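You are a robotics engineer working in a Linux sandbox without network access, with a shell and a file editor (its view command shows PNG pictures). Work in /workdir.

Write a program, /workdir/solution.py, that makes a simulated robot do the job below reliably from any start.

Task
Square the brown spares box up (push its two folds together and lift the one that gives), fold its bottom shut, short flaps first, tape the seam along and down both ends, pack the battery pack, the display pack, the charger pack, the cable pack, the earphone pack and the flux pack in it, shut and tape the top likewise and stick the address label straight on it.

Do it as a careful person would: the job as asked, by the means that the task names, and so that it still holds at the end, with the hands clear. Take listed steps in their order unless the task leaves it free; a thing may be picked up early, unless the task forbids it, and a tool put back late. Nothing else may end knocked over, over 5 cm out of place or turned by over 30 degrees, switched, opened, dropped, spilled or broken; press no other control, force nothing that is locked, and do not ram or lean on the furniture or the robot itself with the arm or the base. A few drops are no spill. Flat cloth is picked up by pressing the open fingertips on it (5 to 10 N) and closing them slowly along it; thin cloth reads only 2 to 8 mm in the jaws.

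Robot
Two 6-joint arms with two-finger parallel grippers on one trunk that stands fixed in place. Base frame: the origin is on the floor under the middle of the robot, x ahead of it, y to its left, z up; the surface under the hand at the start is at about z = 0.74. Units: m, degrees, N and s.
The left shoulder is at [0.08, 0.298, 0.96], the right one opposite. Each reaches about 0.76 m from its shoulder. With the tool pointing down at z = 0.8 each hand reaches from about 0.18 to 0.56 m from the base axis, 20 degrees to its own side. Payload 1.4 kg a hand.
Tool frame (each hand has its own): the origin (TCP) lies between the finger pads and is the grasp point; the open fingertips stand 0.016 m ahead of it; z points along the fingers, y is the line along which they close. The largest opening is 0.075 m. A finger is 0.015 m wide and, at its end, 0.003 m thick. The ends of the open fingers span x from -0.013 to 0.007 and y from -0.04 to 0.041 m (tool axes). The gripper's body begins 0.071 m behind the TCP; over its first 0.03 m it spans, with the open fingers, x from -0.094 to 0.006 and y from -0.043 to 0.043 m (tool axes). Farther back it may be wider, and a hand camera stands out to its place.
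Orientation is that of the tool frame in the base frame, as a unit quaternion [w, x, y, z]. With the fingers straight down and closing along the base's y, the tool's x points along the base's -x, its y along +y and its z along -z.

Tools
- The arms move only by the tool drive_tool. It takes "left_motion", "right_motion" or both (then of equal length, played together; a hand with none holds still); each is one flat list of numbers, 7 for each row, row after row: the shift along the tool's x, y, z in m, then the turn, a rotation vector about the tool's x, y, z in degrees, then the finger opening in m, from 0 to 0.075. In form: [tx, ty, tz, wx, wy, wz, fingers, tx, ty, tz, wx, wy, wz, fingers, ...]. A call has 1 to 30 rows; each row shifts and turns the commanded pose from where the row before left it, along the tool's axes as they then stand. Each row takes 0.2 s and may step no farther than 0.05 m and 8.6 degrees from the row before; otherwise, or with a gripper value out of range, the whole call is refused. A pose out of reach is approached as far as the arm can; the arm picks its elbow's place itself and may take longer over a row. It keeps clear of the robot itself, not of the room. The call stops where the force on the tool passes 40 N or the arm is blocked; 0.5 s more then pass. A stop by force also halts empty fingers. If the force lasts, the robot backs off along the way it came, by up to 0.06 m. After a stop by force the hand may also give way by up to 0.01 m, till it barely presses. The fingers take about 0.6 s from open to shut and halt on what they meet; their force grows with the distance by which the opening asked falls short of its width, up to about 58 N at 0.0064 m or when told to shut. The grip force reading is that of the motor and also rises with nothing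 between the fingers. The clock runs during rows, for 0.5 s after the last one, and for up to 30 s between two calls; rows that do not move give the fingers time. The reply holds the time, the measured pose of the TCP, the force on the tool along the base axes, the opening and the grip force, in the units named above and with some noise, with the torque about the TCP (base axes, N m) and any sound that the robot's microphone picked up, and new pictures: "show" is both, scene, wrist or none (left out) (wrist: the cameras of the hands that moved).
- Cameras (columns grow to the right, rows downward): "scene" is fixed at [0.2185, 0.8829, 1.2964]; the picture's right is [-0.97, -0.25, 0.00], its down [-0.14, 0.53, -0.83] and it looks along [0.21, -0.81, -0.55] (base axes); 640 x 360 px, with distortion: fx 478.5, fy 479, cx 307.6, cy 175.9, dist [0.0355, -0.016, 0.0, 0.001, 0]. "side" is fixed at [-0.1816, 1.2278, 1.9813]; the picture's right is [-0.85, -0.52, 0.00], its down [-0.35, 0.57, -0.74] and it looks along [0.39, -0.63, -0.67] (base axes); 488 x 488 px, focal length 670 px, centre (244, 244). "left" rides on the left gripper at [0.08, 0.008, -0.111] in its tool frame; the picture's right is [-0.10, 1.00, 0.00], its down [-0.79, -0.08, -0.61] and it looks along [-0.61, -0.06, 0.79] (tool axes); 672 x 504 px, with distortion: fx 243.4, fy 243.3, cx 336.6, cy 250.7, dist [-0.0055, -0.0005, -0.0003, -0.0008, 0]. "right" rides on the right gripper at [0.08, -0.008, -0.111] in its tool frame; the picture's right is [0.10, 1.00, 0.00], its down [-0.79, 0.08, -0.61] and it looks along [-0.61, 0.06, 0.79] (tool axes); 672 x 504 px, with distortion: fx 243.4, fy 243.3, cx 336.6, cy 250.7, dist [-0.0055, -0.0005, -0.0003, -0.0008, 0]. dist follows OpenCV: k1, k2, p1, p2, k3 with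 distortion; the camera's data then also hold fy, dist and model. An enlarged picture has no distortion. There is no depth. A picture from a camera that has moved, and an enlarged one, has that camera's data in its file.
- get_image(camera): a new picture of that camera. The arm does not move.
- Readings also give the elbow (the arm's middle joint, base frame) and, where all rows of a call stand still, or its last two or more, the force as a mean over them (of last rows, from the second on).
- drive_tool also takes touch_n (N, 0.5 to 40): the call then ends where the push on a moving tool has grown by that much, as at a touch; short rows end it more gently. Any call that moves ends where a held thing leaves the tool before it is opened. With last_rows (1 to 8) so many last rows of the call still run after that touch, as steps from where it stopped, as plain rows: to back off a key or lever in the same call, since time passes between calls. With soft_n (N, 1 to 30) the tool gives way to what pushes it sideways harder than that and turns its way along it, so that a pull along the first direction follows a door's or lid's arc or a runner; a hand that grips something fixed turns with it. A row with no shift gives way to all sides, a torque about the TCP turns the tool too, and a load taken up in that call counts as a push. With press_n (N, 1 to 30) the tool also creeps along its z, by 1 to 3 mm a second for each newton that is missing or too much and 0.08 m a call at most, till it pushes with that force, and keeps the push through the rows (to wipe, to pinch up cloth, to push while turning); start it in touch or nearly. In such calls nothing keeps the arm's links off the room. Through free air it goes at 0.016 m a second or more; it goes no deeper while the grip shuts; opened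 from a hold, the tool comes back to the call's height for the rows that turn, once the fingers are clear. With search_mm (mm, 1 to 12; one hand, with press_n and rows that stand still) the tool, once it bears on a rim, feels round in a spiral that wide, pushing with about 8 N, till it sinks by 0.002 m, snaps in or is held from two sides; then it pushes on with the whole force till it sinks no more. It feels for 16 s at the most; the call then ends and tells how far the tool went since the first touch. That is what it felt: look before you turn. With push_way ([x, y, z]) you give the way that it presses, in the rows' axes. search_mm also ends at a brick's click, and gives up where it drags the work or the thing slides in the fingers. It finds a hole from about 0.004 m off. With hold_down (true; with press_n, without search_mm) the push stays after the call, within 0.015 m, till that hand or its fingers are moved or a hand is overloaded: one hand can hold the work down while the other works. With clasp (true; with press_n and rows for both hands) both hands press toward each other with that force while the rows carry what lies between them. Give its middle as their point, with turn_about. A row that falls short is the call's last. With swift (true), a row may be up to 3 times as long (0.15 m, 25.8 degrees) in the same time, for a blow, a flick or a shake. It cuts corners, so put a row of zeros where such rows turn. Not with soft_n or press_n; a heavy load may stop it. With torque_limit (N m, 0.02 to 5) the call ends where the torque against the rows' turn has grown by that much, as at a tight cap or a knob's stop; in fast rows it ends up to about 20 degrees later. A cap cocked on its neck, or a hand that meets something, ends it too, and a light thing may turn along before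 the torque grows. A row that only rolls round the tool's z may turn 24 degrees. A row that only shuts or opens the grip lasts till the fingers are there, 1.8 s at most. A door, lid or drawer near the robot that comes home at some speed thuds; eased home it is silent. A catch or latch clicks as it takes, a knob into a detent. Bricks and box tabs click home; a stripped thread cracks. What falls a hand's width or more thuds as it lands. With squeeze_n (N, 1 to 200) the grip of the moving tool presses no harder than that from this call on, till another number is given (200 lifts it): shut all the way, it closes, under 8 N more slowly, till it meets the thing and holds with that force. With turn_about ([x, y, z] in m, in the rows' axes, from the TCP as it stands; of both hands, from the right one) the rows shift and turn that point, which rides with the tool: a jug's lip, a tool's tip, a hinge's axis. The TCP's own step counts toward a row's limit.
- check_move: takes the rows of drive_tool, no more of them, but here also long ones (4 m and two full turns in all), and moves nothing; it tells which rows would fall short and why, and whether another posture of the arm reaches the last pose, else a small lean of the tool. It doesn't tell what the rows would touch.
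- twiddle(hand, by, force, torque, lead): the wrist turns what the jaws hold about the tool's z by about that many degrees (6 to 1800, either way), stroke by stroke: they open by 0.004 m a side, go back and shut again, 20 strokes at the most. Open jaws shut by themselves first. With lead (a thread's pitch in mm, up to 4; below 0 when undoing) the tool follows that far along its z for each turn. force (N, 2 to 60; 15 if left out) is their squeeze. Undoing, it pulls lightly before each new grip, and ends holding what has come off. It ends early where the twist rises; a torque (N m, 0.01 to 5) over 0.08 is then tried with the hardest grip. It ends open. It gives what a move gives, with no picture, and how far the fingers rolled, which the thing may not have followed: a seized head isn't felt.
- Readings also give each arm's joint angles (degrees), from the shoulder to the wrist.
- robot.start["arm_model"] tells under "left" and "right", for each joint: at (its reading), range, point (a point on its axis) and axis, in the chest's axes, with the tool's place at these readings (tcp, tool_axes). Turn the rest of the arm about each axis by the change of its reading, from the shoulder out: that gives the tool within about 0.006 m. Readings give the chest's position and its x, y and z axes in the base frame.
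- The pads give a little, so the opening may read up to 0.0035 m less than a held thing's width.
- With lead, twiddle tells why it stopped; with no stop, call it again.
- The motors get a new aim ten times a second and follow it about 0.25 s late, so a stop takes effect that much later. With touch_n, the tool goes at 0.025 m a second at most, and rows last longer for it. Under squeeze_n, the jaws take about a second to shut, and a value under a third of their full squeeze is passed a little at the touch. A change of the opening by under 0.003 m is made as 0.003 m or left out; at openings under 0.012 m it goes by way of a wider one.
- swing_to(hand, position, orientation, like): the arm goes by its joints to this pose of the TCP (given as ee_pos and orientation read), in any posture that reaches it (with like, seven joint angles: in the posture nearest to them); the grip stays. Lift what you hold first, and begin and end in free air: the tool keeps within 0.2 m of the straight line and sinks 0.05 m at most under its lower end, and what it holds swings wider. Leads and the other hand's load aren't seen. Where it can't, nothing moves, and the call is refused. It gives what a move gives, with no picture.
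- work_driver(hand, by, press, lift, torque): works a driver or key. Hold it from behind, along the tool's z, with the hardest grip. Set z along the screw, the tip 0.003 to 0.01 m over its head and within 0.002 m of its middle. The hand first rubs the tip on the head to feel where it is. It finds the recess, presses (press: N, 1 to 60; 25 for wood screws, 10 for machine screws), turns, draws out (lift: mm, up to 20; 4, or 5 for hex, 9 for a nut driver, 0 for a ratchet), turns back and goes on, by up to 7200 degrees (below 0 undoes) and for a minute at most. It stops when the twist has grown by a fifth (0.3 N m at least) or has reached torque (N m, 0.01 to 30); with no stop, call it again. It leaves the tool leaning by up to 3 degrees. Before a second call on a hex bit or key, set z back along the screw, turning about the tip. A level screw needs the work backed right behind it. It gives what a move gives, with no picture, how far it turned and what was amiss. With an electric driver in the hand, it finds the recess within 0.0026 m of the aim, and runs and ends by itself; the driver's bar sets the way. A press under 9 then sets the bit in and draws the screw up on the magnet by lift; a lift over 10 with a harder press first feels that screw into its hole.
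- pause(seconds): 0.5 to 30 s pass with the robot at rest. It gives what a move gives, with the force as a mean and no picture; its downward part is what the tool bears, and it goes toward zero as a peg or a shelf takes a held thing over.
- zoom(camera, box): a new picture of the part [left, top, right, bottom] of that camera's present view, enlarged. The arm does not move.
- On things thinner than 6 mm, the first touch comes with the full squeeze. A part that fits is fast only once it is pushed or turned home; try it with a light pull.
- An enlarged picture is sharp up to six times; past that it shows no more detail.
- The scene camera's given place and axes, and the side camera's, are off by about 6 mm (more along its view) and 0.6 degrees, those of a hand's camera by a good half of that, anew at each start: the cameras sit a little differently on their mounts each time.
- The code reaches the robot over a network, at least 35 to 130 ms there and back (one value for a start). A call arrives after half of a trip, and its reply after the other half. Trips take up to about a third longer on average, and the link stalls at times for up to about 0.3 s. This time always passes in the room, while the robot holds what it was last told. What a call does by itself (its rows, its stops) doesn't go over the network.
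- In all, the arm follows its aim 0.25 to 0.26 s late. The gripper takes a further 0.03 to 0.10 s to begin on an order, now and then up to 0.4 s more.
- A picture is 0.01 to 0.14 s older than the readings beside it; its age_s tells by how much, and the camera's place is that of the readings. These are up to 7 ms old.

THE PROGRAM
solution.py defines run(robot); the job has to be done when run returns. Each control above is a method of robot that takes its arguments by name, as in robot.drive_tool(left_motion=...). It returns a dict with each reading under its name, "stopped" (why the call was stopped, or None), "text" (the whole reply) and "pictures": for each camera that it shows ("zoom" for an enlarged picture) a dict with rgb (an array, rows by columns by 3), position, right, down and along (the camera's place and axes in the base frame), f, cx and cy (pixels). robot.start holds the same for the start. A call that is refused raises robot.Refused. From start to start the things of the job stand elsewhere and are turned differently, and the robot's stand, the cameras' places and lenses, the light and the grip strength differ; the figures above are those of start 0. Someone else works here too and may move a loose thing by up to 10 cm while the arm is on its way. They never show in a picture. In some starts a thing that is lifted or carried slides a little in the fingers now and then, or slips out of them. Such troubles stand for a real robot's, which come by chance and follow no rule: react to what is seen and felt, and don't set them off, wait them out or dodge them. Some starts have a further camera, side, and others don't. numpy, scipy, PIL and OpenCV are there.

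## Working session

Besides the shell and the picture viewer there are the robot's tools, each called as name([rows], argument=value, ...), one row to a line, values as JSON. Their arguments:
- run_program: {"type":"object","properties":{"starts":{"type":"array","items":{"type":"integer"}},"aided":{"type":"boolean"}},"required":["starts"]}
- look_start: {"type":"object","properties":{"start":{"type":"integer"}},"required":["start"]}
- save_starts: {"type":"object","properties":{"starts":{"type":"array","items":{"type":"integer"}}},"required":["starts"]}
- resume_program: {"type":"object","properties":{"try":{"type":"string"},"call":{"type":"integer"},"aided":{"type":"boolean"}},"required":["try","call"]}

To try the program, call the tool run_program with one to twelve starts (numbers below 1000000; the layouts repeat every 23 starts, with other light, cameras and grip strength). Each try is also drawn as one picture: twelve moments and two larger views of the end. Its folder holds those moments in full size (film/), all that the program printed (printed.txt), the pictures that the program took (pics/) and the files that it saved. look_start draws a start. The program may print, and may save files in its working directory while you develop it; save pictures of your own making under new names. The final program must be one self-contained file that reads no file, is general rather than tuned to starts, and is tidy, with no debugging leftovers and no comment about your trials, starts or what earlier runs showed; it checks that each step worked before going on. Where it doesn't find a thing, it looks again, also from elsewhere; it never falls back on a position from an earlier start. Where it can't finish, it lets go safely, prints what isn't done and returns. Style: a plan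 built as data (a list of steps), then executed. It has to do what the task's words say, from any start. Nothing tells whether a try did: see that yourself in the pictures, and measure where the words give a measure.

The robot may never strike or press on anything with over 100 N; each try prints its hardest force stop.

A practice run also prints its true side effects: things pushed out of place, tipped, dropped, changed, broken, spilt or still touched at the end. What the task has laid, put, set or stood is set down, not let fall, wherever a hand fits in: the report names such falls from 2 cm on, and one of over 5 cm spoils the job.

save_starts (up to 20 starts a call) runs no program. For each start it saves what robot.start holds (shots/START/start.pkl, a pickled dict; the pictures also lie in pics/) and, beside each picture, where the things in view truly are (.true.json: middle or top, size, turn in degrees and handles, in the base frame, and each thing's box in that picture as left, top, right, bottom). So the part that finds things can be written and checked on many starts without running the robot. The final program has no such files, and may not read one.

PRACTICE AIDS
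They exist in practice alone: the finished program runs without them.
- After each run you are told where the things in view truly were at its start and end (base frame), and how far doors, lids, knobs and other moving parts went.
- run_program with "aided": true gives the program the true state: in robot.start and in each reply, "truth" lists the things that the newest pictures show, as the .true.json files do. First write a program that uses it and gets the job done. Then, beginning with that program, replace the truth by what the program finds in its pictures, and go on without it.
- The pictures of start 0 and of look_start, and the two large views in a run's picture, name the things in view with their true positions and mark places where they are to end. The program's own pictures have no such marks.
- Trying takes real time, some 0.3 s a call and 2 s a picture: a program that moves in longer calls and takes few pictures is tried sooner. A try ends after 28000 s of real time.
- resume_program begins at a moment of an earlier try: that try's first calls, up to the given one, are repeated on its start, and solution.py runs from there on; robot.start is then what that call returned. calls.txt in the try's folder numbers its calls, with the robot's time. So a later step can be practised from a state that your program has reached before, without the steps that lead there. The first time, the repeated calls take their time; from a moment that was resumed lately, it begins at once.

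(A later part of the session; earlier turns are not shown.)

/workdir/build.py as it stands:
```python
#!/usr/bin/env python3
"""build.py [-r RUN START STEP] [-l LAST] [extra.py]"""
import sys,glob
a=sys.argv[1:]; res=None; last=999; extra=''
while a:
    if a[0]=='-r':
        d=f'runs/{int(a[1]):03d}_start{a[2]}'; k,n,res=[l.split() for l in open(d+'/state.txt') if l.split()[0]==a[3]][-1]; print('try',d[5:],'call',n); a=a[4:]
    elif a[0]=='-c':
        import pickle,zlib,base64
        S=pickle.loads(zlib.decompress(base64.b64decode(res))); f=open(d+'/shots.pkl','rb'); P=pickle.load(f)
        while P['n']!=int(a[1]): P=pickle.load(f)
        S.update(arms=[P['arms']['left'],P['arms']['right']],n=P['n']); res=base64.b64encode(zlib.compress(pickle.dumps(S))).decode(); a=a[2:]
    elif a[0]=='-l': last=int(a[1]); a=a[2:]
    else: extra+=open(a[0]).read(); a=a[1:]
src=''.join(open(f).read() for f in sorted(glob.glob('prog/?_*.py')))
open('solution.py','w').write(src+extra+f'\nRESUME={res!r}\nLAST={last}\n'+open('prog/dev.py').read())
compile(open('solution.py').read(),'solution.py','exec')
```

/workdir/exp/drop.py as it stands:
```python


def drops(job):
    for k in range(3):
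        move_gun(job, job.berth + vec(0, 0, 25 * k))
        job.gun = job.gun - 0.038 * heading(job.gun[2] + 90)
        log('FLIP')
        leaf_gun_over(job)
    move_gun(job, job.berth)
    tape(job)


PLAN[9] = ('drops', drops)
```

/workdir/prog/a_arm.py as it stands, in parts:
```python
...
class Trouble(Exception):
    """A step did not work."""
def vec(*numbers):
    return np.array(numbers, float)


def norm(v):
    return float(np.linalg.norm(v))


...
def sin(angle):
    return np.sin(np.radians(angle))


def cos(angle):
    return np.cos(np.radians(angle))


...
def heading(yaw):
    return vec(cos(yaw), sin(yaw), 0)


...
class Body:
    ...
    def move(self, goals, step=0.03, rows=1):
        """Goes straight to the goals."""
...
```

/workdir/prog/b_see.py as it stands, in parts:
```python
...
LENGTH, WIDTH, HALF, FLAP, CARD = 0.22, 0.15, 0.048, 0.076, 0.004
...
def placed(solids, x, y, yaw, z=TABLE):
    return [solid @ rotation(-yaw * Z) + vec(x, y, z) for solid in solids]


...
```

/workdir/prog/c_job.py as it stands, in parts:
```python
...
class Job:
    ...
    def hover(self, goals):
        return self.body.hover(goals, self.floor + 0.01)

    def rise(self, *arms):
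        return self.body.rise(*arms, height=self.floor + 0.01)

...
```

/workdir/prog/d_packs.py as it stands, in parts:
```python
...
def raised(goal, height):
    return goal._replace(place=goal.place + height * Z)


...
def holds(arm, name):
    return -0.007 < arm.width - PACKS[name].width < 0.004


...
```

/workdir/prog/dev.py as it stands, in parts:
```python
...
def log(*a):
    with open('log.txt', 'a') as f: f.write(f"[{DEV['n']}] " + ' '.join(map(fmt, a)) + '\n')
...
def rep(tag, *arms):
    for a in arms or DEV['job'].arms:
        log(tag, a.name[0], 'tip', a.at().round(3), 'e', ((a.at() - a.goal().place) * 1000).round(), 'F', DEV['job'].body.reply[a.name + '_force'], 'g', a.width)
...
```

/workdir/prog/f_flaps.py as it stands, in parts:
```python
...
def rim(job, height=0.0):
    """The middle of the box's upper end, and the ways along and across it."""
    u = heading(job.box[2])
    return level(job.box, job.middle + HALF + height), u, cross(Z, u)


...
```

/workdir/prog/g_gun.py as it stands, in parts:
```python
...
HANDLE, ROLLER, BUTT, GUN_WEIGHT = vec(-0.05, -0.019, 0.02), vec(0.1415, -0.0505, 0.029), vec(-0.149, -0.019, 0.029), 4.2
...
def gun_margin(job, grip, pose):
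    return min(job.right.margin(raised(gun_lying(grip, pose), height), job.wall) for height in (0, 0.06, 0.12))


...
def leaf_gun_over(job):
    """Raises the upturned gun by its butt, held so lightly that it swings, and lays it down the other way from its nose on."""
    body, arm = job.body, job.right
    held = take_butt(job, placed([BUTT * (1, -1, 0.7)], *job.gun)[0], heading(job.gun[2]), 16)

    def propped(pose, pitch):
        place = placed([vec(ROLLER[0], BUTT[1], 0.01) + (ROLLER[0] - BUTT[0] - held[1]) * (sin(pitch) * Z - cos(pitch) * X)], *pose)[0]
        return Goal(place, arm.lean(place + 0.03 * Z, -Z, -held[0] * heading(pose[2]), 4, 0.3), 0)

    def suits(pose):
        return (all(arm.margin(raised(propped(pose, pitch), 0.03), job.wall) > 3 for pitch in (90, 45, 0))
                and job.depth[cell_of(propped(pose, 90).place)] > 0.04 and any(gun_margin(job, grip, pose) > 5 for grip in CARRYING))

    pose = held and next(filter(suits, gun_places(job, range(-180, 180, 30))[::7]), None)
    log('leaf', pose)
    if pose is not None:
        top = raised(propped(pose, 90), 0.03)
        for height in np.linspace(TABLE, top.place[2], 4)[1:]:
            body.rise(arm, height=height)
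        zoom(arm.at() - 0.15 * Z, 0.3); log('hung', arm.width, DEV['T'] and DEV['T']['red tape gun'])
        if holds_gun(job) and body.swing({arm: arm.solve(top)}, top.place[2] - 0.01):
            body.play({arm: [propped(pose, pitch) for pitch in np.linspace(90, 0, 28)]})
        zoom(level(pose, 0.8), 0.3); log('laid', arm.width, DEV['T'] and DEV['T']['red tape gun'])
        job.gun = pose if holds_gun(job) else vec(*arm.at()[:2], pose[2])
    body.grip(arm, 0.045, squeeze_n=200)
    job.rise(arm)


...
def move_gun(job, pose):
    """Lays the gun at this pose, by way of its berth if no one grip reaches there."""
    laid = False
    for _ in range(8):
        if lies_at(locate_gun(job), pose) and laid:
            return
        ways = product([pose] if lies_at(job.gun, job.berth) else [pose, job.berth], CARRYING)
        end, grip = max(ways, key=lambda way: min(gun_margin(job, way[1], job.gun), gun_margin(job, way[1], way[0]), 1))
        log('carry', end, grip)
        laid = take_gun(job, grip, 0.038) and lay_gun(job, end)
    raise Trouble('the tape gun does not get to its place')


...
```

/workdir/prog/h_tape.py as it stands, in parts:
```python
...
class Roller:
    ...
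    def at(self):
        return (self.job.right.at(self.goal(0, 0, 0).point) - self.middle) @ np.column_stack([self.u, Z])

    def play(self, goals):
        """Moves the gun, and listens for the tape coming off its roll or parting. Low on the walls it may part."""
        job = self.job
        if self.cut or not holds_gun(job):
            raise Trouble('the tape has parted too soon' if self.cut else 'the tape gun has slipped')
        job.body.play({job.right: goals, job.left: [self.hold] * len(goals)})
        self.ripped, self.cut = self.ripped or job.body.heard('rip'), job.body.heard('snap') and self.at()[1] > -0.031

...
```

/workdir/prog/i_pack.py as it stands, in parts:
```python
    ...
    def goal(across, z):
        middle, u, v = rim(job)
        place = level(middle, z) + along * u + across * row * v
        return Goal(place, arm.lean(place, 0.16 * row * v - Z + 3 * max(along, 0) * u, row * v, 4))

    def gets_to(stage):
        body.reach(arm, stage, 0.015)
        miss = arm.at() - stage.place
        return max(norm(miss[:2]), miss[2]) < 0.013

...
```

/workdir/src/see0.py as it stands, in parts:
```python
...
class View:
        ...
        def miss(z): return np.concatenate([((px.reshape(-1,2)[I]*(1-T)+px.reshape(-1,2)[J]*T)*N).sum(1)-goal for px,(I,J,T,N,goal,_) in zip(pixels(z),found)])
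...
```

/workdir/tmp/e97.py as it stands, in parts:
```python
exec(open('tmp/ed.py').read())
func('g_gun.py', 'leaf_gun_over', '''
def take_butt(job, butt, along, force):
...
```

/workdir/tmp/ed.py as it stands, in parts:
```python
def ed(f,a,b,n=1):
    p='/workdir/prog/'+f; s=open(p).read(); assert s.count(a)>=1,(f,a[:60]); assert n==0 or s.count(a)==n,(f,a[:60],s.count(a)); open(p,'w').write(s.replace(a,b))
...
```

```bash
cd /workdir && cat prog/c_job.py prog/d_packs.py prog/i_pack.py
```

```text
# ---------------------------------------------------------------- the job


class Job:
    """What is known about the things on the table, and the ways to look at them."""

    def __init__(self, robot):
        self.body = Body(robot)
        self.left, self.right = self.arms = self.body.arms
        self.stock = {arm: Viewpoints(arm) for arm in self.arms}
        self.survey = []
        self.box = self.middle = self.grip = self.carried = None
        self.flaps, self.floor = np.zeros(8), LOW_CLEAR

    def box_outline(self):
        return box_shape(self.middle, self.flaps, *self.box)

    def picture(self, arm):
        return View(arm, self.body.call('get_image', camera=arm.name)['pictures'][arm.name])

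    def look(self, targets, avoid=(), floor=None):
        """Takes each hand to where it sees its points, and a picture there."""
        floor = floor or self.floor
        self.body.rise(*targets, height=floor + 0.01)
        self.body.swing({arm: self.stock[arm].best(points, floor, avoid=[view.reading for view in avoid if view.arm is arm])
                         for arm, points in targets.items()}, floor)
        return [self.picture(arm) for arm in targets]

    def hover(self, goals):
        return self.body.hover(goals, self.floor + 0.01)

    def rise(self, *arms):
        return self.body.rise(*arms, height=self.floor + 0.01)

    def park(self, *arms):
        """Takes the hands up and out to their own sides."""
        if arms:
            self.hover({arm: Goal(vec(0.3, 0.28 * arm.side, 0.98), frame(0.35 * X - Z, -X)) for arm in arms})

    def sight(self, arm, shapes, colour, pose, yaws, region):
        """Looks at a thing where it was last seen, and farther round if it is not there. Tells its pose and which shape it shows."""
        views = []
        for reach in (0.04, 0.13, 0.13, 0.3):
            around = patch(-reach, reach, -reach, reach) + level(pose, 0)
            for _ in range(2):
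                views += self.look({arm: around}, views)
            for kind, shape in enumerate(shapes):
                found = find(views, shape, colour, region & (range_from(pose) < reach + 0.16), yaws)
                if found is not None:
                    return found, kind
        raise Trouble('it is not where it was')


def balance(views, measure, tint):
    """Sets each camera's colour cast so that what is measured in its views has this tint, as a rule."""
    for arm in {view.arm for view in views}:
        arm.cast = arm.cast + np.median(np.hstack([measure(view).reshape(3, -1) for view in views if view.arm is arm]), 1) - tint


def find(views, shape, colour, region, yaws):
    """The place and yaw of a thing that lies on the table within the region, or None."""
    low, high = np.concatenate(shape).min(0), np.concatenate(shape).max(0)
    body = printed(colour) if low[2] == 0 else colour
    image = plan_view(views, body, TABLE + high[2]) * region
    if body is not colour:
        tinted = cv2.GaussianBlur(plan_view(views, colour, TABLE + high[2] / 2), (0, 0), 0.015 / CELL)
        image = image * plan_view(views, body, TABLE + 0.003) * ramp(tinted, 0.05, 0.25)
    for _ in range(3):
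        guess, score = find_shape(image, shape, yaws)
        turns = (0, 90) if 0 < abs((high - low) @ (X - Y)) < 0.035 else (0,)
        fit = max((align(views, lambda *pose: placed(shape, *pose), guess + turn * Z, (0.015, 0.015, 20), body, (20, 14, 8, 5, 3, 3), spacing=4)
                   for turn in turns), key=lambda fit: fit.share)
        log('find', colour.__name__, guess, score, fit.values, fit.share, fit.count)
        if score > 0.15 and fit.share > np.interp(score, (0.45, 0.65), (0.6, 0.4)) and fit.count > 15:
            return fit.values
        image = image * ~footprint(placed(shape, *guess), 0.01)
    return None


def calibrate(job):
    """Finds the flat box, and from many views of it the errors of the joints and camera mounts."""
    for arm in job.arms:
        arm.opening = 0
    views, middle = [], patch(0.2, 0.66, -0.26, 0.3)
    for _ in range(2):
        views += job.look({arm: middle for arm in job.arms}, views, CLEAR)
    balance(views, lambda view: view.tints()[:, 440:500, 300:400], GRIPPER_TINT)
    rough = find_shape(plan_view(views, brown, TABLE + 0.008), lying_tube(0, 0, 0, 2), range(-150, 30, 4))[0]
    fit = align(views, lying_tube, (*rough, 2), (0.02, 0.02, 5, 0.01), brown, (30, 22, 14, 8, 5, 3, 3))
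    log('rough', rough, fit[:4])
    corners = lying_tube(*fit.values).reshape(-1, 3)
    corners = corners[cv2.convexHull(corners[:, :2].astype(np.float32), returnPoints=False)[:, 0]]
    for k in range(10):
        ends = {arm: corners[corners[:, 1] * arm.side > fit.values[1] * arm.side] for arm in job.arms}
        views += job.look({arm: corners if k < 5 else ends[arm] for arm in job.arms}, views)
    inside = placed([patch(-0.15, 0.15, -0.09, 0.09, 0.008)], *fit.values[:3])[0][None]
    balance(views, lambda view: view.tints_at(inside), CARD_TINT)
    fit = align(views, lying_tube, fit.values, (0.02, 0.02, 5, 0.01), brown, (30, 22, 14, 8, 5))
    fit = align(views, lying_tube, fit.values, (1e-4, 1e-4, 0.02, 0.01), brown, (30, 22, 14, 8, 5, 3, 3), learn=True)
    log('fine', fit[:4])
    job.survey, job.box = views, fit.values


def fixtures(job, top):
    """The cells that are off the table or under something that is not to be moved."""
    movable = [placed(pack_shape(PACKS[name]), *pose)[0] for name, pose in job.packs.items()]
    taken = (top < 0.6) & ~footprint([*movable, *lying_tube(*job.box), *placed(GUN_OUTLINE, *job.gun)], 0.025) & job.table
    return ~job.table | (GRID[..., 1] > 0.6) | (cv2.morphologyEx(taken.astype(np.uint8), cv2.MORPH_OPEN, np.ones((11, 11))) > 0)


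def survey(job):
    """Looks over the table till its edges, the tape gun, the label and all packs are found."""
    views, sides = [], {job.left: patch(0.2, 0.75, 0.05, 0.6), job.right: patch(0.22, 0.78, -0.5, 0)}
    for _ in range(3):
        for _ in range(3):
            views += job.look(sides, views, CLEAR)
        seen = job.survey + views
        top = plan_view(seen, cream, TABLE)
        near, way = find_edge(top, [vec(x, 0, 0) for x in np.arange(0.11, 0.48, 0.002)], 0, 0.42)
        side, left = find_edge(top, [near + 0.3 * way + y * Y for y in np.arange(-0.64, -0.3, 0.002)], 90, 0.27)
        job.edge, job.wall, job.depth = near[0], side[1], (GRID - near) @ way
        job.table = (job.depth > 0) & (job.depth < 0.65) & ((GRID - side) @ left > 0)
        job.gun = find(seen, GUN_SHAPE, scarlet, job.table & (GRID[..., 1] < 0.1), range(-180, 180, 8))
        job.label = find(seen, LABEL_SHAPE, white, job.table & (GRID[..., 1] < job.wall + 0.26), range(-180, 0, 10))
        if job.gun is not None and job.label is not None:
            job.loose = job.table & (job.depth < 0.5) & (GRID[..., 1] > job.wall + 0.25) & (GRID[..., 1] < 0.66)
            job.loose &= ~footprint(placed(GUN_SHAPE, *job.gun), 0.04)
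            job.packs = {name: find(seen, pack_shape(pack), pack.colour, job.loose, range(0, 180, 15)) for name, pack in PACKS.items()}
            log('survey', job.edge, job.wall, job.gun, job.label, job.packs)
            if all(pose is not None for pose in job.packs.values()):
                job.fixed = fixtures(job, top)
                return
        job.survey = []
    raise Trouble('the tape gun, the label or a pack was not found')


# ---------------------------------------------------------------- moving the packs

DRAG_REACH, PACK_TILT, PACK_DEPTH = 0.65, 9, 0.009


def pack_solid(name, pose):
    return placed(pack_shape(PACKS[name]._replace(colour=None)), *pose)[0]


def neighbours(job, name):
    return [pack_solid(*other) for other in job.packs.items() if other[0] != name]


def locate_pack(job, name):
    pose, pack = job.packs[name], PACKS[name]
    job.packs[name] = job.sight(job.left if pose[1] > -0.03 else job.right, [pack_shape(pack)], pack.colour, pose,
                                range(0, 180, 15), job.loose & ~footprint(neighbours(job, name)))[0]
    return job.packs[name]


def still_there(job, arm, name):
    """Whether the hand, just over a pack, sees no bare table where its top should be."""
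    pack, view = PACKS[name], job.picture(arm)
    top = patch(-1, 1, -1, 1, 1) * (pack.width / 2 - 0.009, pack.length / 2 - 0.009, pack.height)
    bare, visible = view.spread_out(cv2.blur(cream(*view.tints()), (9, 9)), np.array(placed([top], *job.packs[name])))
    log('bare', visible.sum(), (bare[visible] > 0.6).sum())
    return (bare[visible] > 0.6).sum() <= 0.2 * visible.sum()


def grasp_offset(name):
    """A pack is held off its middle, toward the wall that it will lie at, so that the hand fits in the box."""
    return min(0.017, PACKS[name].length / 2 - 0.01)


def pack_grasp(name, pose, turn, tilt):
    x = heading(pose[2] + turn)
    return Goal(level(pose, TABLE + PACKS[name].height - PACK_DEPTH) + grasp_offset(name) * x, frame(sin(tilt) * x - cos(tilt) * Z, x))


def raised(goal, height):
    return goal._replace(place=goal.place + height * Z)


def reachable(arm, goal, margin=4):
    """Whether the arm gets to the goal and a little above it."""
    return arm.margin(goal) > margin and arm.margin(raised(goal, 0.03)) > margin


def find_grasp(job, name):
    """The turn and tilt with which the left hand can take a pack by its width, or None if it is too far or hemmed in."""
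    pack, pose, others = PACKS[name], job.packs[name], footprint(neighbours(job, name) + job.box_outline())
    jaws = brick(grasp_offset(name) - 0.016, grasp_offset(name) + 0.012, -pack.width / 2 - 0.016, pack.width / 2 + 0.016, 0, 0)
    turns = [turn for turn in (90, -90, 0, 180)[:2 if pack.length > pack.width else 4]
             if not (others & footprint(placed([jaws], *pose + turn * Z))).any()]
    for tilt in (9, 3, 15, -3, -9, 21, -15, 27, -21):
        goals = {turn: pack_grasp(name, pose, turn, tilt) for turn in turns}
        good = [turn for turn in turns if reachable(job.left, goals[turn])]
        if good:
            return min(good, key=lambda turn: abs(job.left.solve(goals[turn])[5])), tilt
    return None


def obstacles(job, name):
    """Everything that a pack could run into."""
    return footprint(neighbours(job, name) + placed(GUN_OUTLINE, *job.gun) + job.box_outline()) | job.fixed


def holds(arm, name):
    return -0.007 < arm.width - PACKS[name].width < 0.004


def pick_up(job, name, turn, tilt):
    """Takes a pack from the table with the left hand. False if it is not held."""
    body, arm = job.body, job.left
    goal = pack_grasp(name, job.packs[name], turn, tilt)._replace(opening=PACKS[name].width + 0.022)
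    over = job.hover({arm: goal}) and body.reach(arm, raised(goal, 0.03), 0.03) < 0.012
    if over and still_there(job, arm, name) and body.reach(arm, goal) < 0.006:
        rep('pick', arm)
        if body.grip(arm, 0, squeeze_n=14) and holds(arm, name):
            body.move({arm: raised(goal, 0.03)._replace(opening=0)}, 0.015)
            if holds(arm, name) and job.rise(arm) and holds(arm, name):
                job.carried = name, job.packs[name], turn, tilt
                return True
    rep('MISSED', arm)
    body.grip(arm, goal.opening, squeeze_n=200)
    job.rise(arm)
    return False


def set_down(job, name, pose, turn, tilt):
    body, arm, goal = job.body, job.left, pack_grasp(name, pose, turn, tilt)
    job.hover({arm: goal})
    if holds(arm, name):
        body.move({arm: raised(goal, 0.02)})
        body.move({arm: raised(goal, -0.002)}, 0.008)
    body.grip(arm, PACKS[name].width + 0.018, squeeze_n=200)
    job.rise(arm)
    job.packs[name], job.carried = pose, None


def free_place(job, name, zone, turn, tilt):
    """A pose outside the zone where the held pack can be set down and taken up again, or None."""
    room = distance_to(obstacles(job, name) | ~job.loose)
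    barred = (room < 0.052) | (distance_to(zone) < 0.054) | (range_from(job.left.shoulder) > 0.49)
    cost = np.abs(GRID[..., 0] - 0.3) - 0.3 * np.minimum(GRID[..., 1], 0.5) - 6 * np.minimum(room, 0.07) + 9 * barred
    for _ in range(12):
        cell = np.unravel_index(cost.argmin(), cost.shape)
        if cost[cell] > 5:
            break
        for roll in (60, -60, 90, -90, 30, -30, 0):
            pose = vec(*GRID[cell][:2], yaw_of(job.left.shoulder - GRID[cell]) + roll - turn)
            if all(reachable(job.left, pack_grasp(name, pose, turn, angle), 6) for angle in (tilt, PACK_TILT)):
                return pose
        cost += 9 * (range_from(GRID[cell]) < 0.02)
    return None


def drag_way(job, name, zone):
    """A way for a pack out of the zone, if possible to where the left hand can take it."""
    taken, outline = obstacles(job, name), footprint([pack_solid(name, (*GRID[14, 14, :2], job.packs[name][2]))], 0, (29, 29))
    gap = distance_to(cv2.dilate(taken.astype(np.uint8), outline.astype(np.uint8)) > 0)
    reach = [range_from(arm.shoulder) for arm in job.arms]
    toll = 1 + 12 * ramp(gap, 0.02, 0) + 40 * (gap == 0) + 1000 * (distance_to(job.fixed) < 0.025) + 100 * (np.minimum(*reach) > DRAG_REACH)
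    prize = 80 * (reach[0] > 0.455) + 100 * reach[0] + 150 * ramp(gap, 0.03, 0.01) + 1e5 * ((distance_to(zone) < 0.054) | (reach[0] > DRAG_REACH))
    return route(toll, prize + 1000 * ((GRID[..., 0] < 0.27) | (range_from(job.packs[name]) < 0.025)), job.packs[name])


def slide(body, paths, press):
    """Presses fingertips on something and takes it along their paths."""
    body.move({arm: path[0] for arm, path in paths.items()}, 0.006)
    pressed = {}
    for arm, path in paths.items():
        pulls = [0.45 * (b.place - a.place) / max(norm(b.place - a.place), 0.005) for a, b in zip(path, path[1:])]
        pressed[arm] = [goal._replace(force=press * (pull - Z)) for goal, pull in zip(path[:1] + path + path[-1:], [0, 0] + pulls + pulls[-1:])]
    body.play(pressed)
    body.move({arm: path[-1]._replace(place=arm.at()) for arm, path in paths.items()}, rows=2)


def drag(job, name, way):
    """Slides a pack along a way, or as far along it as one arm reaches, with a fingertip on its top."""
    ranges = {arm: np.linalg.norm((way - arm.shoulder) * FLAT, axis=1) for arm in job.arms}
    reach = max(DRAG_REACH + 0.035, min(ranges[arm][0] for arm in job.arms) + 0.01)
    arm, way = max(((arm, way[np.cumprod(ranges[arm] < reach) > 0]) for arm in job.arms), key=lambda part: len(part[1]))
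    if reach > 0.77:
        raise Trouble(f'the {name} pack is out of reach')
    places = way[np.linspace(0, len(way) - 1, len(way) // 3 + 2).astype(int)] + (TABLE + PACKS[name].height) * Z
    paths = [[Goal(p, arm.lean(p + 0.015 * Z, -Z, side * cross(Z, p - arm.shoulder), most=2.2), 0) for p in places] for side in (-arm.side, arm.side)]
    path = max(paths, key=lambda path: min(min(arm.margin(goal) for goal in path), 3))
    log('way', way[::max(len(way) // 5, 1), :2], way[-1])
    job.park(*(other for other in job.arms if other is not arm and other.at()[1] * other.side < 0.2))
    if job.hover({arm: path[0]}) and job.body.move({arm: raised(path[0], 0.018)}) and still_there(job, arm, name):
        slide(job.body, {arm: path}, 7)
        rep('dragged', arm)
        job.packs[name] = vec(*arm.at()[:2], job.packs[name][2])
    job.rise(arm)


def clear_zone(job, zone):
    """Moves the packs out of a part of the table."""
    misses = dict.fromkeys(PACKS, 0)
    for _ in range(20):
        inside = [name for name, pose in job.packs.items() if (footprint([pack_solid(name, pose)]) & zone).any()]
        if not inside:
            return
        name = min(inside, key=lambda name: norm(job.packs[name][:2] - job.left.shoulder[:2]))
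        if not (footprint([pack_solid(name, locate_pack(job, name))]) & zone).any():
            continue
        grasp = find_grasp(job, name)
        place = grasp and free_place(job, name, zone, *grasp)
        log('clear', name, job.packs[name], grasp, place)
        if place is None or misses[name] % 3 == 2:
            drag(job, name, drag_way(job, name, zone))
        elif pick_up(job, name, *grasp):
            set_down(job, name, place, *grasp)
        misses[name] += 1
        locate_pack(job, name)
        log('now', job.packs[name], DEV['T'].get(name + ' pack', {}).get('centre'), DEV['T'].get(name + ' pack', {}).get('tilt'))
    raise Trouble('the packs are still in the way')


# ---------------------------------------------------------------- turning the box over and packing it

LYING = TABLE + CARD + WIDTH / 2


def tip_over(job, pivot, heights, middle):
    """Lifts the box between two fingertips through these heights, so that it swings round them, and sets it down."""
    yaw = job.box[2]
    take_between(job, pivot, yaw, 5.5)
    for height in heights:
        job.body.move(clasp(job, level(pivot, height), yaw, 0, 5.5), 0.008, 3)
        peek('tip')
    job.body.move(clasp(job, level(middle, heights[-1]), yaw, 0, 5.5), 0.012)
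    job.body.move(clasp(job, middle, yaw, 0, 5.5), 0.008)
    let_go(job, middle, yaw)
    peek()


def turn_over(job):
    """Turns the box by two quarter turns, its taped end first toward the robot and then down."""
    stilts, lying, upright = (STILTS, job.flaps), (None, job.flaps), (UPRIGHT, np.roll(job.flaps, 4))
    for _ in range(5):
        if job.middle == STILTS:
            shove(job, *CROSSWISE)
            job.floor, v = 1.0, heading(job.box[2] + 90)
            tip_over(job, level(job.box, STILTS - 0.009) + 0.035 * v, (0.89, 0.925), level(job.box, LYING + 0.032))
            job.box[:2], job.middle = job.box[:2] - 0.009 * v[:2], None
            locate_box(job, stilts)
        else:
            job.floor, v = 0.93, heading(job.box[2] + 90)
            pivot = level(job.box, LYING - 0.017) + 0.035 * v
            tip_over(job, pivot, (0.82, 0.835, 0.848, 0.856), level(pivot, UPRIGHT + 0.034))
            job.box, (job.middle, job.flaps) = vec(*(pivot - 0.017 * v)[:2], job.box[2], 180 - job.box[3]), upright
            locate_box(job, lying)
        if job.middle == UPRIGHT:
            return
    raise Trouble('the box does not turn over')


def for_packing(job):
    """A pose of the box with its length toward the left shoulder, at which that hand reaches into both its rows."""
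    x, shoulder = site(job, 0.4, 0, -36)[0], job.left.shoulder
    y = shoulder[1] - np.sqrt(max(0.468 ** 2 - (x - shoulder[0]) ** 2, 0.22 ** 2))
    return x, y, min(atan(y - shoulder[1], x - shoulder[0]) + 8, -32)


def set_for_packing(job):
    shove(job, *for_packing(job))
    job.park(job.right)


def fetch(job, name):
    """Takes a pack in the left hand, so that it will hang level in the box. A far one is first brought nearer."""
    zone, misses = footprint(job.box_outline(), 0.02), 0
    for _ in range(12):
        locate_pack(job, name)
        grasp = find_grasp(job, name)
        log('fetch', name, job.packs[name], grasp)
        if grasp is None or misses == 3:
            drag(job, name, drag_way(job, name, zone))
            misses = 0
        elif pick_up(job, name, *grasp):
            place = None if abs(grasp[1] - PACK_TILT) <= 6 else free_place(job, name, zone, *grasp)
            if place is None:
                return
            set_down(job, name, place, *grasp)
        else:
            misses += 1
    raise Trouble(f'the {name} pack does not stay in the hand')


def lower_in(job, name, along, row, base):
    """Takes the held pack down between the flaps, moves it against the wall of its row and lets it go.

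    False if it slipped out on the way there.
    """
    body, arm, pack = job.body, job.left, PACKS[name]
    out, low = 0.069 - pack.length / 2 + grasp_offset(name), TABLE + CARD + base + pack.height - PACK_DEPTH
    near = np.clip(0.8, low + 0.006, low + 0.028)

    def goal(across, z):
        middle, u, v = rim(job)
        place = level(middle, z) + along * u + across * row * v
        return Goal(place, arm.lean(place, 0.16 * row * v - Z + 3 * max(along, 0) * u, row * v, 4))

    def gets_to(stage):
        body.reach(arm, stage, 0.015)
        miss = arm.at() - stage.place
        return max(norm(miss[:2]), miss[2]) < 0.013

    for _ in range(3):
        job.hover({arm: goal(0.025, 0.96)})
        if not holds(arm, name):
            return False
        way = [(0.03, 0.915), (out - 0.008, 0.885), (out - 0.008, 0.845), (out - 0.008, near + 0.012)]
        if all(gets_to(goal(*stage)) for stage in way):
            rep('near', arm)
            body.move({arm: goal(out + 0.003, near)}, rows=3)
            body.move({arm: goal(out + 0.001, low - 0.002)}, 0.008)
            rep('low', arm)
            body.grip(arm, pack.width + 0.007, squeeze_n=200)
            body.move({arm: goal(out - 0.005, 0.88)}, 0.02)
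            body.move({arm: goal(0.03, 0.96)})
            return True
        rep('BLOCKED', arm)
        job.rise(arm)
        locate_box(job)
        job.park(job.right)
    raise Trouble(f'the {name} pack does not go into the box')


def put_in(job, name, along, row, base):
    """Packs one pack: along the box from its middle, in the far (1) or near (-1) row, on something this high."""
    job.floor = CLEAR
    for _ in range(3):
        fetch(job, name)
        packed, job.carried = lower_in(job, name, along, row, base), None
        if packed:
            del job.packs[name]
            locate_box(job)
            job.park(job.right)
            packrep(job)
            return
    raise Trouble(f'the {name} pack is not in the box')
```

```bash
cd /workdir && cat st.sh ev.sh lg.sh tmp/ed.py; for d in runs/0[6-9]*; do awk -v d=${d#runs/} '/====/{s=$3" "$4" "$5" "$6" "$7} /left the tool/{print d, s, "| prev:", substr(p,1,70)} !/TEXT/{p=$0}' $d/log.txt 2>/dev/null; done | tail -50
```

```text
#!/bin/bash
# st.sh [run] : where each start of a run ended
r=$(printf %03d ${1:-$((10#$(ls runs | tail -1 | cut -c1-3)))})
for d in runs/${r}_*; do echo "${d#runs/} | $(grep '====' $d/log.txt | tail -1 | cut -c1-70) | $(grep 'TROUBLE\|Error' $d/log.txt | head -2 | cut -c1-80 | tr '\n' ' ') | R$(grep -c REACH $d/log.txt) leant$(grep -c 'leant' $d/log.txt) stop$(grep -c 'stopped' $d/log.txt) thud$(grep -c thud $d/log.txt)"; done
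#!/bin/bash
# ev.sh [run] : stops, thuds, leans with their steps
r=$(printf %03d ${1:-$((10#$(ls runs | tail -1 | cut -c1-3)))})
for d in runs/${r}_*; do awk -v d=${d#runs/} '/====/{s=$3} /stopped|thud|leant|REACH|FAULT|BLOCKED/{print d, "step", s, substr($0,1,'${W:-200}')}' $d/log.txt; done
#!/bin/bash
# lg.sh [step] [run] : log of the last run from this step on
d=${2:+$(ls -d runs/$(printf %03d $2)_*)}; d=${d:-$(ls -d runs/$(ls runs | tail -1 | cut -c1-3)_*)}
for x in $d; do echo "## $x"; sed -n "/==== ${1:-0} /,\$p" $x/log.txt | grep -v "\] find " | cut -c1-${W:-190}; done
def ed(f,a,b,n=1):
    p='/workdir/prog/'+f; s=open(p).read(); assert s.count(a)>=1,(f,a[:60]); assert n==0 or s.count(a)==n,(f,a[:60],s.count(a)); open(p,'w').write(s.replace(a,b))
def func(f,name,text):
    import re
    p='/workdir/prog/'+f; s=open(p).read(); m=re.search(r'^def '+name+r'\(.*?(?=^\n\n\S|\Z)',s,re.S|re.M); assert m,name
    open(p,'w').write(s[:m.start()]+text.strip('\n')+'\n'+s[m.end():])
066_start22 2 move the packs out | prev: [58] pick l tip [0.536 0.188 0.771] e [2 -1 4] F (0 -0.4 1.9) g 0.0678
077_start22 22 tape the top clock | prev: [979] grip ([7.738 -0.001035 -0.0002544 0.000394] [1.857 0.002461 0.00
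081_start0 6 lay the tape gun | prev: [232] grip r tip [0.397 -0.259 0.748] e [-1 -1 -1] F (-1.6 -0.3 4.7) g
081_start1 14 pack the charger pack | prev: [622] pick l tip [0.238 0.415 0.767] e [-2 -2 -1] F (0.6 2.1 -1.8) g 0
081_start1 24 put the tape gun | prev: [1055] lifted r tip [0.403 -0.357 0.856] e [-0 0 -3] F (0.6 -0.2 -6.2)
085_start6 6 lay the tape gun | prev: [262] grip r tip [0.296 -0.325 0.75] e [-2 0 1] F (0.3 0.1 2.4) g 0.02
085_start6 12 pack the battery pack | prev: [592] pick l tip [0.366 0.513 0.752] e [1 3 -2] F (-3.6 -3.7 1.9) g 0.
088_start25 6 lay the tape gun | prev: [277] lifted r tip [0.435 -0.376 0.858] e [3 -2 -1] F (-0.5 1 -6.4) g 
088_start27 17 pack the flux pack | prev: [800] pick l tip [0.25 0.496 0.763] e [-2 -1 0] F (1.1 0.9 1.4) g 0.06
091_start25 6 lay the tape gun | prev: [275] grip r tip [0.43 -0.37 0.75] e [1 2 1] F (-0.2 0.7 6) g 0.0218
091_start25 9 tape the bottom clock | prev: [393] grip [20 -0.00122 0.0002424 0.0007153] 0.6122 30 0.0218
091_start26 15 pack the cable pack | prev: [668] pick l tip [0.3 0.481 0.759] e [-2 -3 -1] F (-0.6 0.9 -1.9) g 0.
091_start28 12 pack the battery pack | prev: [583] pick l tip [0.413 0.42 0.753] e [-1 0 -0] F (0.3 0 1.2) g 0.0718
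091_start29 12 pack the battery pack | prev: [592] pick l tip [0.307 0.481 0.753] e [2 1 -0] F (-2.5 -1.3 2) g 0.07
092_start25 9 drops clock 535.4  | prev: [393] low way False
```

```bash
cd /workdir && cat > /tmp/e1.py <<'EOF'
exec(open('tmp/ed.py').read())
ed('g_gun.py',"heading(job.gun[2]), 16)","heading(job.gun[2]), 11)")
ed('g_gun.py',"""        place = placed([vec(ROLLER[0], BUTT[1], 0.01) + (ROLLER[0] - BUTT[0] - held[1]) * (sin(pitch) * Z - cos(pitch) * X)], *pose)[0]
""","""        lever = (ROLLER[0] - BUTT[0] - held[1]) * vec(-cos(pitch), 0, min(sin(pitch), 0.965))
        place = placed([vec(ROLLER[0], BUTT[1], 0.01) + lever], *pose)[0]
""")
ed('g_gun.py',"for pitch in (90, 45, 0))","for pitch in (105, 75, 45, 0))")
ed('g_gun.py',"top = raised(propped(pose, 90), 0.03)","top = raised(propped(pose, 105), 0.035)")
ed('g_gun.py',"np.linspace(90, 0, 28)","np.linspace(105, 0, 29)")
ed('g_gun.py',"""            body.play({arm: [propped""","""            body.move({arm: propped(pose, 105)}, 0.01)
            body.play({arm: [propped""")
ed('g_gun.py',"""        log('carry', end, grip)
""","""        log('carry', end, grip, gun_margin(job, grip, job.gun), gun_margin(job, grip, end))
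        if gun_margin(job, grip, job.gun) < -15:
            raise Trouble('the tape gun is out of reach')
""")
ed('i_pack.py',"""        job.hover({arm: goal(0.025, 0.96)})
        if not holds(arm, name):
            return False
        way = [(0.03, 0.915), (out - 0.008, 0.885), (out - 0.008, 0.845), (out - 0.008, near + 0.012)]
        if all(gets_to(goal(*stage)) for stage in way):
""","""        job.hover({arm: goal(0.025, 0.96)})
        way = [(0.03, 0.915), (out - 0.008, 0.885), (out - 0.008, 0.845), (out - 0.008, near + 0.012)]
        if holds(arm, name) and all(gets_to(goal(*stage)) for stage in way):
""")
ed('i_pack.py',"return max(norm(miss[:2]), miss[2]) < 0.013","return holds(arm, name) and max(norm(miss[:2]), miss[2]) < 0.013")
ed('i_pack.py',"""        rep('BLOCKED', arm)
        job.rise(arm)
""","""        rep('BLOCKED', arm)
        job.rise(arm)
        if not holds(arm, name):
            middle, u, v = rim(job)
            job.packs[name][:2] = arm.at()[:2]
            return abs((arm.at() - middle) @ u) < LENGTH / 2 and abs((arm.at() - middle) @ v) < WIDTH / 2
""")
ed('i_pack.py',"False if it slipped out on the way there.","False if it slipped out before it was over the box.")
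EOF
python3 /tmp/e1.py && grep -n "LENGTH" prog/b_see.py | head -3 && ./build.py -r 91 25 9 -c 431 -l 10 exp/drop.py
```

```text
192:LENGTH, WIDTH, HALF, FLAP, CARD = 0.22, 0.15, 0.048, 0.076, 0.004
202:    x, y = X * LENGTH / 2, heading(shear) * WIDTH / 2
try 091_start25 call 371
```

resume_program(try="091_start25", call=431, aided=true)

```text
start 25: the program ran to its end; ended at 946 s after 165 calls; force stops 0; side effects: none; picture: runs/097_start25/film.png
truly, at the start (base frame, m): brown spares box middle [0.46, 0.017, 0.742], turned -59.0 degrees; battery pack middle [0.386, 0.258, 0.751], turned 99.0 degrees; brown spares box inside top [0.424, -0.005, 0.818], turned -59.0 degrees; display pack middle [0.509, 0.286, 0.752], turned 37.0 degrees; charger pack middle [0.491, 0.414, 0.758], turned 90.0 degrees; cable pack middle [0.645, 0.102, 0.754], turned 43.0 degrees; earphone pack middle [0.701, 0.378, 0.755], turned -84.0 degrees; flux pack middle [0.621, 0.218, 0.756], turned -29.0 degrees; address label middle [0.71, -0.43, 0.815], turned -81.0 degrees; brown spares box left bottom flap middle [0.371, 0.005, 0.748], turned to 0.0 degrees (shut 90.0, open 0.0); brown spares box front bottom flap middle [0.386, -0.027, 0.742], turned to 0.0 degrees (shut 90.0, open 0.0); brown spares box left wall middle [0.442, 0.047, 0.748], turned to 2.0 degrees (shut 90.0, open 0.0); brown spares box left top flap middle [0.513, 0.089, 0.748], turned to 0.0 degrees (shut 90.0, open 0.0); brown spares box back bottom flap middle [0.462, -0.156, 0.751], turned to 0.0 degrees (shut 90.0, open 0.0); brown spares box front top flap middle [0.534, 0.061, 0.742], turned to 0.0 degrees (shut 90.0, open 0.0); brown spares box back wall middle [0.537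, -0.112, 0.751], turned to 178.0 degrees (shut 90.0, open 0.0)
truly, at the end (base frame, m): brown spares box middle [0.403, -0.064, 0.864], turned -27.0 degrees; battery pack middle [0.35, 0.499, 0.751], turned -175.0 degrees; brown spares box inside top [0.437, 0.005, 0.906], turned -27.0 degrees; display pack middle [0.509, 0.286, 0.752], turned 37.0 degrees; charger pack middle [0.491, 0.414, 0.758], turned 90.0 degrees; cable pack middle [0.647, 0.289, 0.754], turned 61.0 degrees; earphone pack middle [0.701, 0.378, 0.755], turned -84.0 degrees; flux pack middle [0.349, 0.395, 0.756], turned 77.0 degrees; address label middle [0.71, -0.43, 0.815], turned -81.0 degrees; brown spares box left wall middle [0.34, 0.054, 0.864], turned to 87.4 degrees (shut 90.0, open 0.0); brown spares box front bottom flap middle [0.416, -0.037, 0.936], turned to 51.2 degrees (shut 90.0, open 0.0); brown spares box left bottom flap middle [0.374, 0.035, 0.906], turned to 93.6 degrees (shut 90.0, open 0.0); brown spares box back bottom flap middle [0.464, 0.043, 0.936], turned to 51.7 degrees (shut 90.0, open 0.0); brown spares box back wall middle [0.478, 0.07, 0.864], turned to 92.6 degrees (shut 90.0, open 0.0); brown spares box left top flap middle [0.34, 0.054, 0.782], turned to 0.0 degrees (shut 90.0, open 0.0); brown spares box front top flap middle [0.403, -0.063, 0.778], turned to 0.9 degrees (shut 90.0, open 0.0)
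truly, parts that move: brown spares box left bottom flap turns from 90 (shut) to 0 (open) degrees: 0 at the start, 0 to 93.7 on the way, 93.6 at the end; brown spares box front bottom flap turns from 90 (shut) to 0 (open) degrees: 0 at the start, 0 to 51.3 on the way, 51.2 at the end; brown spares box left wall turns from 90 (shut) to 0 (open) degrees: 2 at the start, 2 to 87.4 on the way, 87.4 at the end; brown spares box left top flap turns from 90 (shut) to 0 (open) degrees: 0 at the start, 0 to 0 on the way, 0 at the end; brown spares box back bottom flap turns from 90 (shut) to 0 (open) degrees: 0 at the start, 0 to 51.9 on the way, 51.7 at the end; brown spares box front top flap turns from 90 (shut) to 0 (open) degrees: 0 at the start, 0 to 1.9 on the way, 0.9 at the end; brown spares box back wall turns from 90 (shut) to 0 (open) degrees: 178 at the start, 92.6 to 178 on the way, 92.6 at the end; brown spares box right bottom flap turns from 90 (shut) to 0 (open) degrees: 93.2 at the start, 93.2 to 93.2 on the way, 93.2 at the end
Could not drops: the tape gun is out of reach.
Not done: drops; turn the box over; stand it for packing; pack the battery pack; pack the display pack; pack the charger pack; pack the cable pack; pack the earphone pack; pack the flux pack; turn the box for its short flaps; fold the short top flaps; turn the box for taping; fold the long top flaps; tape the top; turn the box for the label; put the tape gun back; stick the label on; smooth the label down.
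```

```bash
cd /workdir && grep -v "\] find " runs/097_start25/log.txt | cut -c1-230; cat tmp/p.py | head -30
```

```text
[431] ==== 9 drops  clock 535.4
[436] gun [0.531 -0.3892 76.89] 0 ((0.527 -0.382 0.769) 77 0)
[436] carry [0.488 -0.352 50] (-1 -24 -0.01 0.005) 3.765 -1.688
[440] close ([0.5293 -0.3891 77.26] [0.002189 0.002227 0.4866] 0.8551 59)
[443] grip r tip [0.536 -0.462 0.776] e [2 -4 26] F (-3.3 1.9 10.9) g 0.0218
[444] lifted r tip [0.534 -0.457 0.786] e [1 1 -2] F (2 0 -7.4) g 0.0218
[444] low way True
[446] 0.035 r tip [0.458 -0.415 0.779] e [-2 0 -6] F (7.9 -1.4 -6.7) g 0.0218
[447] 0.003 r tip [0.459 -0.417 0.776] e [-0 -2 23] F (5 1.2 6.9) g 0.0218
[448] down r tip [0.459 -0.416 0.776] e [-0 -1 22] F (2.9 0.1 8.9) g 0.0218
[455] gun [0.4857 -0.3485 47.96] 0 ((0.481 -0.344 0.769) 48 0)
[455] FLIP
[455] butt -1 0.035 -12 8.874
[460] leaf [0.52 -0.36 -150]
[467] hung 0.0218 {'name': 'red tape gun', 'centre': [0.439, -0.434, 0.909], 'size': [0.307, 0.125, 0.058], 'yaw': -42.0, 'tilt': 90, 'foot_top_z': [0.745, 1.072], 'handles': [[0.437, -0.431, 1.004]], 'n': 467}
[470] TEXT (stopped in row 29 (right hand): the held thing left the tool; the commanded pose is now the measured one)
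[471] laid 0.0329 {'name': 'red tape gun', 'centre': [0.508, -0.36, 0.768], 'size': [0.307, 0.125, 0.058], 'yaw': -132.0, 'tilt': 176, 'foot_top_z': [0.727, 0.808], 'handles': [[0.583, -0.302, 0.761]], 'n': 471}
[477] gun [0.5285 -0.3865 -137.8] 0 ((0.503 -0.352 0.767) -139 176)
[477] carry [0.488 -0.352 75] (1 -12 -0.01 0.005) 5.437 16.58
[481] close ([0.5304 -0.3948 -139.2] [0.00354 0.003222 1.089] 0.1711 13)
[487] gun [0.52 -0.3644 -136] 1 ((0.508 -0.356 0.768) -140 174)
[487] butt 1 0.035 0 12.31
[492] leaf [0.36 -0.288 90]
[497] hung 0.0218 {'name': 'red tape gun', 'centre': [0.605, -0.324, 0.892], 'size': [0.307, 0.125, 0.058], 'yaw': -74.0, 'tilt': 99, 'foot_top_z': [0.724, 1.06], 'handles': [[0.605, -0.3, 0.984]], 'n': 497}
[501] laid 0.0448 {'name': 'red tape gun', 'centre': [0.449, -0.463, 0.769], 'size': [0.307, 0.125, 0.058], 'yaw': -48.0, 'tilt': 179, 'foot_top_z': [0.738, 0.8], 'handles': [[0.4, -0.382, 0.768]], 'n': 501}
[503] TEXT (stopped in row 7 (right hand): the held thing left the tool; the commanded pose is now the measured one)
[508] gun [0.4636 -0.4156 -52.31] 1 ((0.458 -0.414 0.767) -54 176)
[508] butt -1 0.035 0 50.56
[513] leaf [0.456 -0.392 150]
[514] TEXT (stopped in row 7 (right hand): the held thing left the tool; the commanded pose is now the measured one)
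[517] hung 0 {'name': 'red tape gun', 'centre': [0.462, -0.404, 0.767], 'size': [0.307, 0.125, 0.058], 'yaw': -51.0, 'tilt': 174, 'foot_top_z': [0.725, 0.81], 'handles': [[0.417, -0.321, 0.761]], 'n': 517}
[518] laid 0 {'name': 'red tape gun', 'centre': [0.461, -0.405, 0.767], 'size': [0.307, 0.125, 0.058], 'yaw': -51.0, 'tilt': 175, 'foot_top_z': [0.726, 0.809], 'handles': [[0.416, -0.321, 0.761]], 'n': 518}
[523] gun [0.4671 -0.4053 -50.26] 1 ((0.462 -0.404 0.767) -51 175)
[523] butt -1 0.035 0 50.56
[528] leaf [0.448 -0.392 150]
[535] hung 0.0218 {'name': 'red tape gun', 'centre': [0.403, -0.311, 0.913], 'size': [0.307, 0.125, 0.058], 'yaw': 20.0, 'tilt': 92, 'foot_top_z': [0.751, 1.074], 'handles': [[0.405, -0.304, 1.007]], 'n': 535}
[538] TEXT (stopped in row 29 (right hand): the held thing left the tool; the commanded pose is now the measured one)
[539] laid 0.044 {'name': 'red tape gun', 'centre': [0.481, -0.325, 0.77], 'size': [0.307, 0.125, 0.058], 'yaw': 117.0, 'tilt': 2, 'foot_top_z': [0.739, 0.801], 'handles': [[0.539, -0.4, 0.77]], 'n': 539}
[545] gun [0.4821 -0.3339 118] 0 ((0.477 -0.327 0.769) 118 0)
[545] carry [0.488 -0.352 75] (1 -12 -0.01 0.005) 19.01 16.58
[549] close ([0.4816 -0.3315 117.4] [0.001835 0.001731 0.3582] 0.7976 67)
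[552] grip r tip [0.529 -0.383 0.752] e [2 -4 3] F (1.4 -0.6 5.1) g 0.0218
[553] lifted r tip [0.527 -0.378 0.783] e [-1 1 -4] F (0.3 -0.9 -5.8) g 0.0218
[553] low way True
[555] 0.035 r tip [0.489 -0.417 0.777] e [-1 2 -8] F (6 -1.7 -6.1) g 0.0218
[556] 0.003 r tip [0.491 -0.418 0.757] e [2 0 5] F (-0.2 0.4 -2) g 0.0218
[557] down r tip [0.491 -0.419 0.752] e [1 -1 -0] F (0.1 0 2.1) g 0.0218
[564] gun [0.4917 -0.3511 75.12] 0 ((0.487 -0.344 0.769) 75 0)
[564] FLIP
[564] butt -1 0.035 -24 9.092
[569] leaf [0.512 -0.36 -150]
[575] hung 0.0218 {'name': 'red tape gun', 'centre': [0.471, -0.437, 0.9], 'size': [0.307, 0.125, 0.058], 'yaw': 52.0, 'tilt': 78, 'foot_top_z': [0.738, 1.063], 'handles': [[0.474, -0.458, 0.993]], 'n': 575}
[579] laid 0.0233 {'name': 'red tape gun', 'centre': [0.678, -0.231, 0.77], 'size': [0.307, 0.125, 0.058], 'yaw': 28.0, 'tilt': 3, 'foot_top_z': [0.738, 0.803], 'handles': [[0.604, -0.291, 0.771]], 'n': 579}
[589] gun [0.6833 -0.2374 28.18] 0 ((0.679 -0.233 0.769) 28 0)
[589] carry [0.488 -0.352 50] (-1 24 -0.01 0.005) -22.74 -13.35
[589] TROUBLE the tape gun is out of reach
[591]  T: c=[0.441 0.003063 0.864] front=[0.403, -0.064, 0.864] yaw=-27.0 tilt=90 th=[87.4] FB=51 KB=52 LB=94 RB=93
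#!/usr/bin/env python3
"""p.py RUN[:START] cols width [a:b | index | cam | n=a-b]"""
exec(open('/workdir/tmp/off.py').read())
r=sys.argv[1].split(':'); R=raw(int(r[0]),r[1] if len(r)>1 else None); S=R
for s in sys.argv[4:]:
    if s.startswith('n='): a,b=s[2:].split('-'); S=[P for P in S if int(a)<=P['n']<=int(b)]
    elif ':' in s: S=S[slice(*[int(x) if x else None for x in s.split(':')])]
    elif s[0].isdigit(): S=[P for P in S if P['n'] in map(int,s.split(','))]
    elif s=='zoom': S=[P for P in S if P['zoom']]
    else: S=[P for P in S if P['cam'] in s.split(',')]
print(len(R),len(S)); tile([rgb(P) for P in S],int(sys.argv[2]),int(sys.argv[3]),[f"{P['n']} {P['cam']}" for P in S])
```

```bash
cd /workdir && python3 tmp/p.py 97 4 330 zoom; python3 - <<'EOF'
exec(open('/workdir/tmp/off.py').read())
import shutil; shutil.copy('tmp/m.png','tmp/m2.png')
EOF
python3 tmp/p.py 97 3 450 440,481,549; sed -n 185,262p prog/b_see.py
```

```text
35 10
35 3
        for angles in avoid:
            cost += 4 * np.exp(-np.sum(((self.angles - angles) / (15, 25, 30, 25, 30, 70)) ** 2, 1) / 2)
        return self.angles[cost.argmin()]


# ---------------------------------------------------------------- shapes and colours

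LENGTH, WIDTH, HALF, FLAP, CARD = 0.22, 0.15, 0.048, 0.076, 0.004
CUBE = np.array([(i, j, k) for i in (0, 1) for j in (0, 1) for k in (0, 1)], float)


def block(corner, a, b, c):
    return corner + CUBE @ np.array([a, b, c])


def tube(shear, flaps):
    """Walls and flaps: x along the length, z toward the end with the first four of the eight flaps."""
    x, y = X * LENGTH / 2, heading(shear) * WIDTH / 2
    corners, solids = [-x - y, x - y, x + y, y - x], []
    for k in range(4):
        p, q = corners[k], corners[(k + 1) % 4]
        along = unit(q - p)
        out, half, slot = cross(along, Z), HALF - CARD * (k % 2), 0.001 + 0.003 * (k % 2)
        solids.append(block(p - half * Z, q - p, out * CARD, 2 * half * Z))
        for end, fold in ((Z, flaps[k]), (-Z, flaps[4 + k])):
            face = out * cos(fold) + end * sin(fold)
            solids.append(block(p + slot * along + half * end + (out - face) * CARD / 2, q - p - 2 * slot * along,
                                face * CARD, (end * cos(fold) - out * sin(fold)) * FLAP))
    return np.array(solids)


def lying_tube(x, y, yaw, shear, flaps=(0,) * 8):
    u = heading(yaw)
    return tube(shear, flaps) @ np.array([u, Z, cross(u, Z)]) + vec(x, y, TABLE + CARD + WIDTH / 2 * sin(shear))


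def box_shape(middle, flaps, x, y, yaw, shear):
    """The box standing with its middle at that height, or without one lying on a long wall."""
    return list(lying_tube(x, y, yaw, shear, flaps)) if middle is None else placed(tube(shear, flaps), x, y, yaw, middle)


CARD_TINT, GRIPPER_TINT, WHITE_TINT = vec(0.163, 0.165, -0.3), vec(-0.04, -0.12, -1.5), (-0.05, -0.15)


def brown(red, yellow, light):
    return ramp(red + yellow, 0.1, 0.22) * ramp(red, 0.02, 0.09) * ramp(red + yellow, 0.8, 0.6)


def cream(red, yellow, light):
    return ramp(cv2.magnitude(red, yellow), 0.1, 0.05) * ramp(light, -0.8, -0.5)


def blue(red, yellow, light):
    return ramp(yellow, -0.18, -0.3) * ramp(red, -0.06, -0.14)


def black(red, yellow, light):
    return ramp(light, -0.45, -0.8) * ramp(cv2.magnitude(red + 0.05, yellow + 0.12), 0.25, 0.15)


def white(red, yellow, light):
    return ramp(cv2.magnitude(red - WHITE_TINT[0], yellow - WHITE_TINT[1]), 0.1, 0.05) * ramp(light, -0.5, -0.2)


def orange(red, yellow, light):
    return ramp(red, 0.18, 0.28) * ramp(yellow, 0, 0.15) * ramp(yellow / np.maximum(red, 0.1), 3, 2)


def green(red, yellow, light):
    return ramp(red, -0.1, -0.2) * ramp(yellow, -0.24, -0.14)


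def purple(red, yellow, light):
    return ramp(yellow, -0.18, -0.3) * ramp(red, -0.07, -0.01)


def scarlet(red, yellow, light):
    return ramp(red - np.maximum(yellow, 0), 0.15, 0.4)Traceback (most recent call last):
  File "<stdin>", line 2, in <module>
    copyfile(src, dst, follow_symlinks=follow_symlinks)
    ~~~~~~~~^^^^^^^^^^^^^^^^^^^^^^^^^^^^^^^^^^^^^^^^^^^
    with open(src, 'rb') as fsrc:
         ~~~~^^^^^^^^^^^
FileNotFoundError: [Errno 2] No such file or directory: 'tmp/m.png'
```

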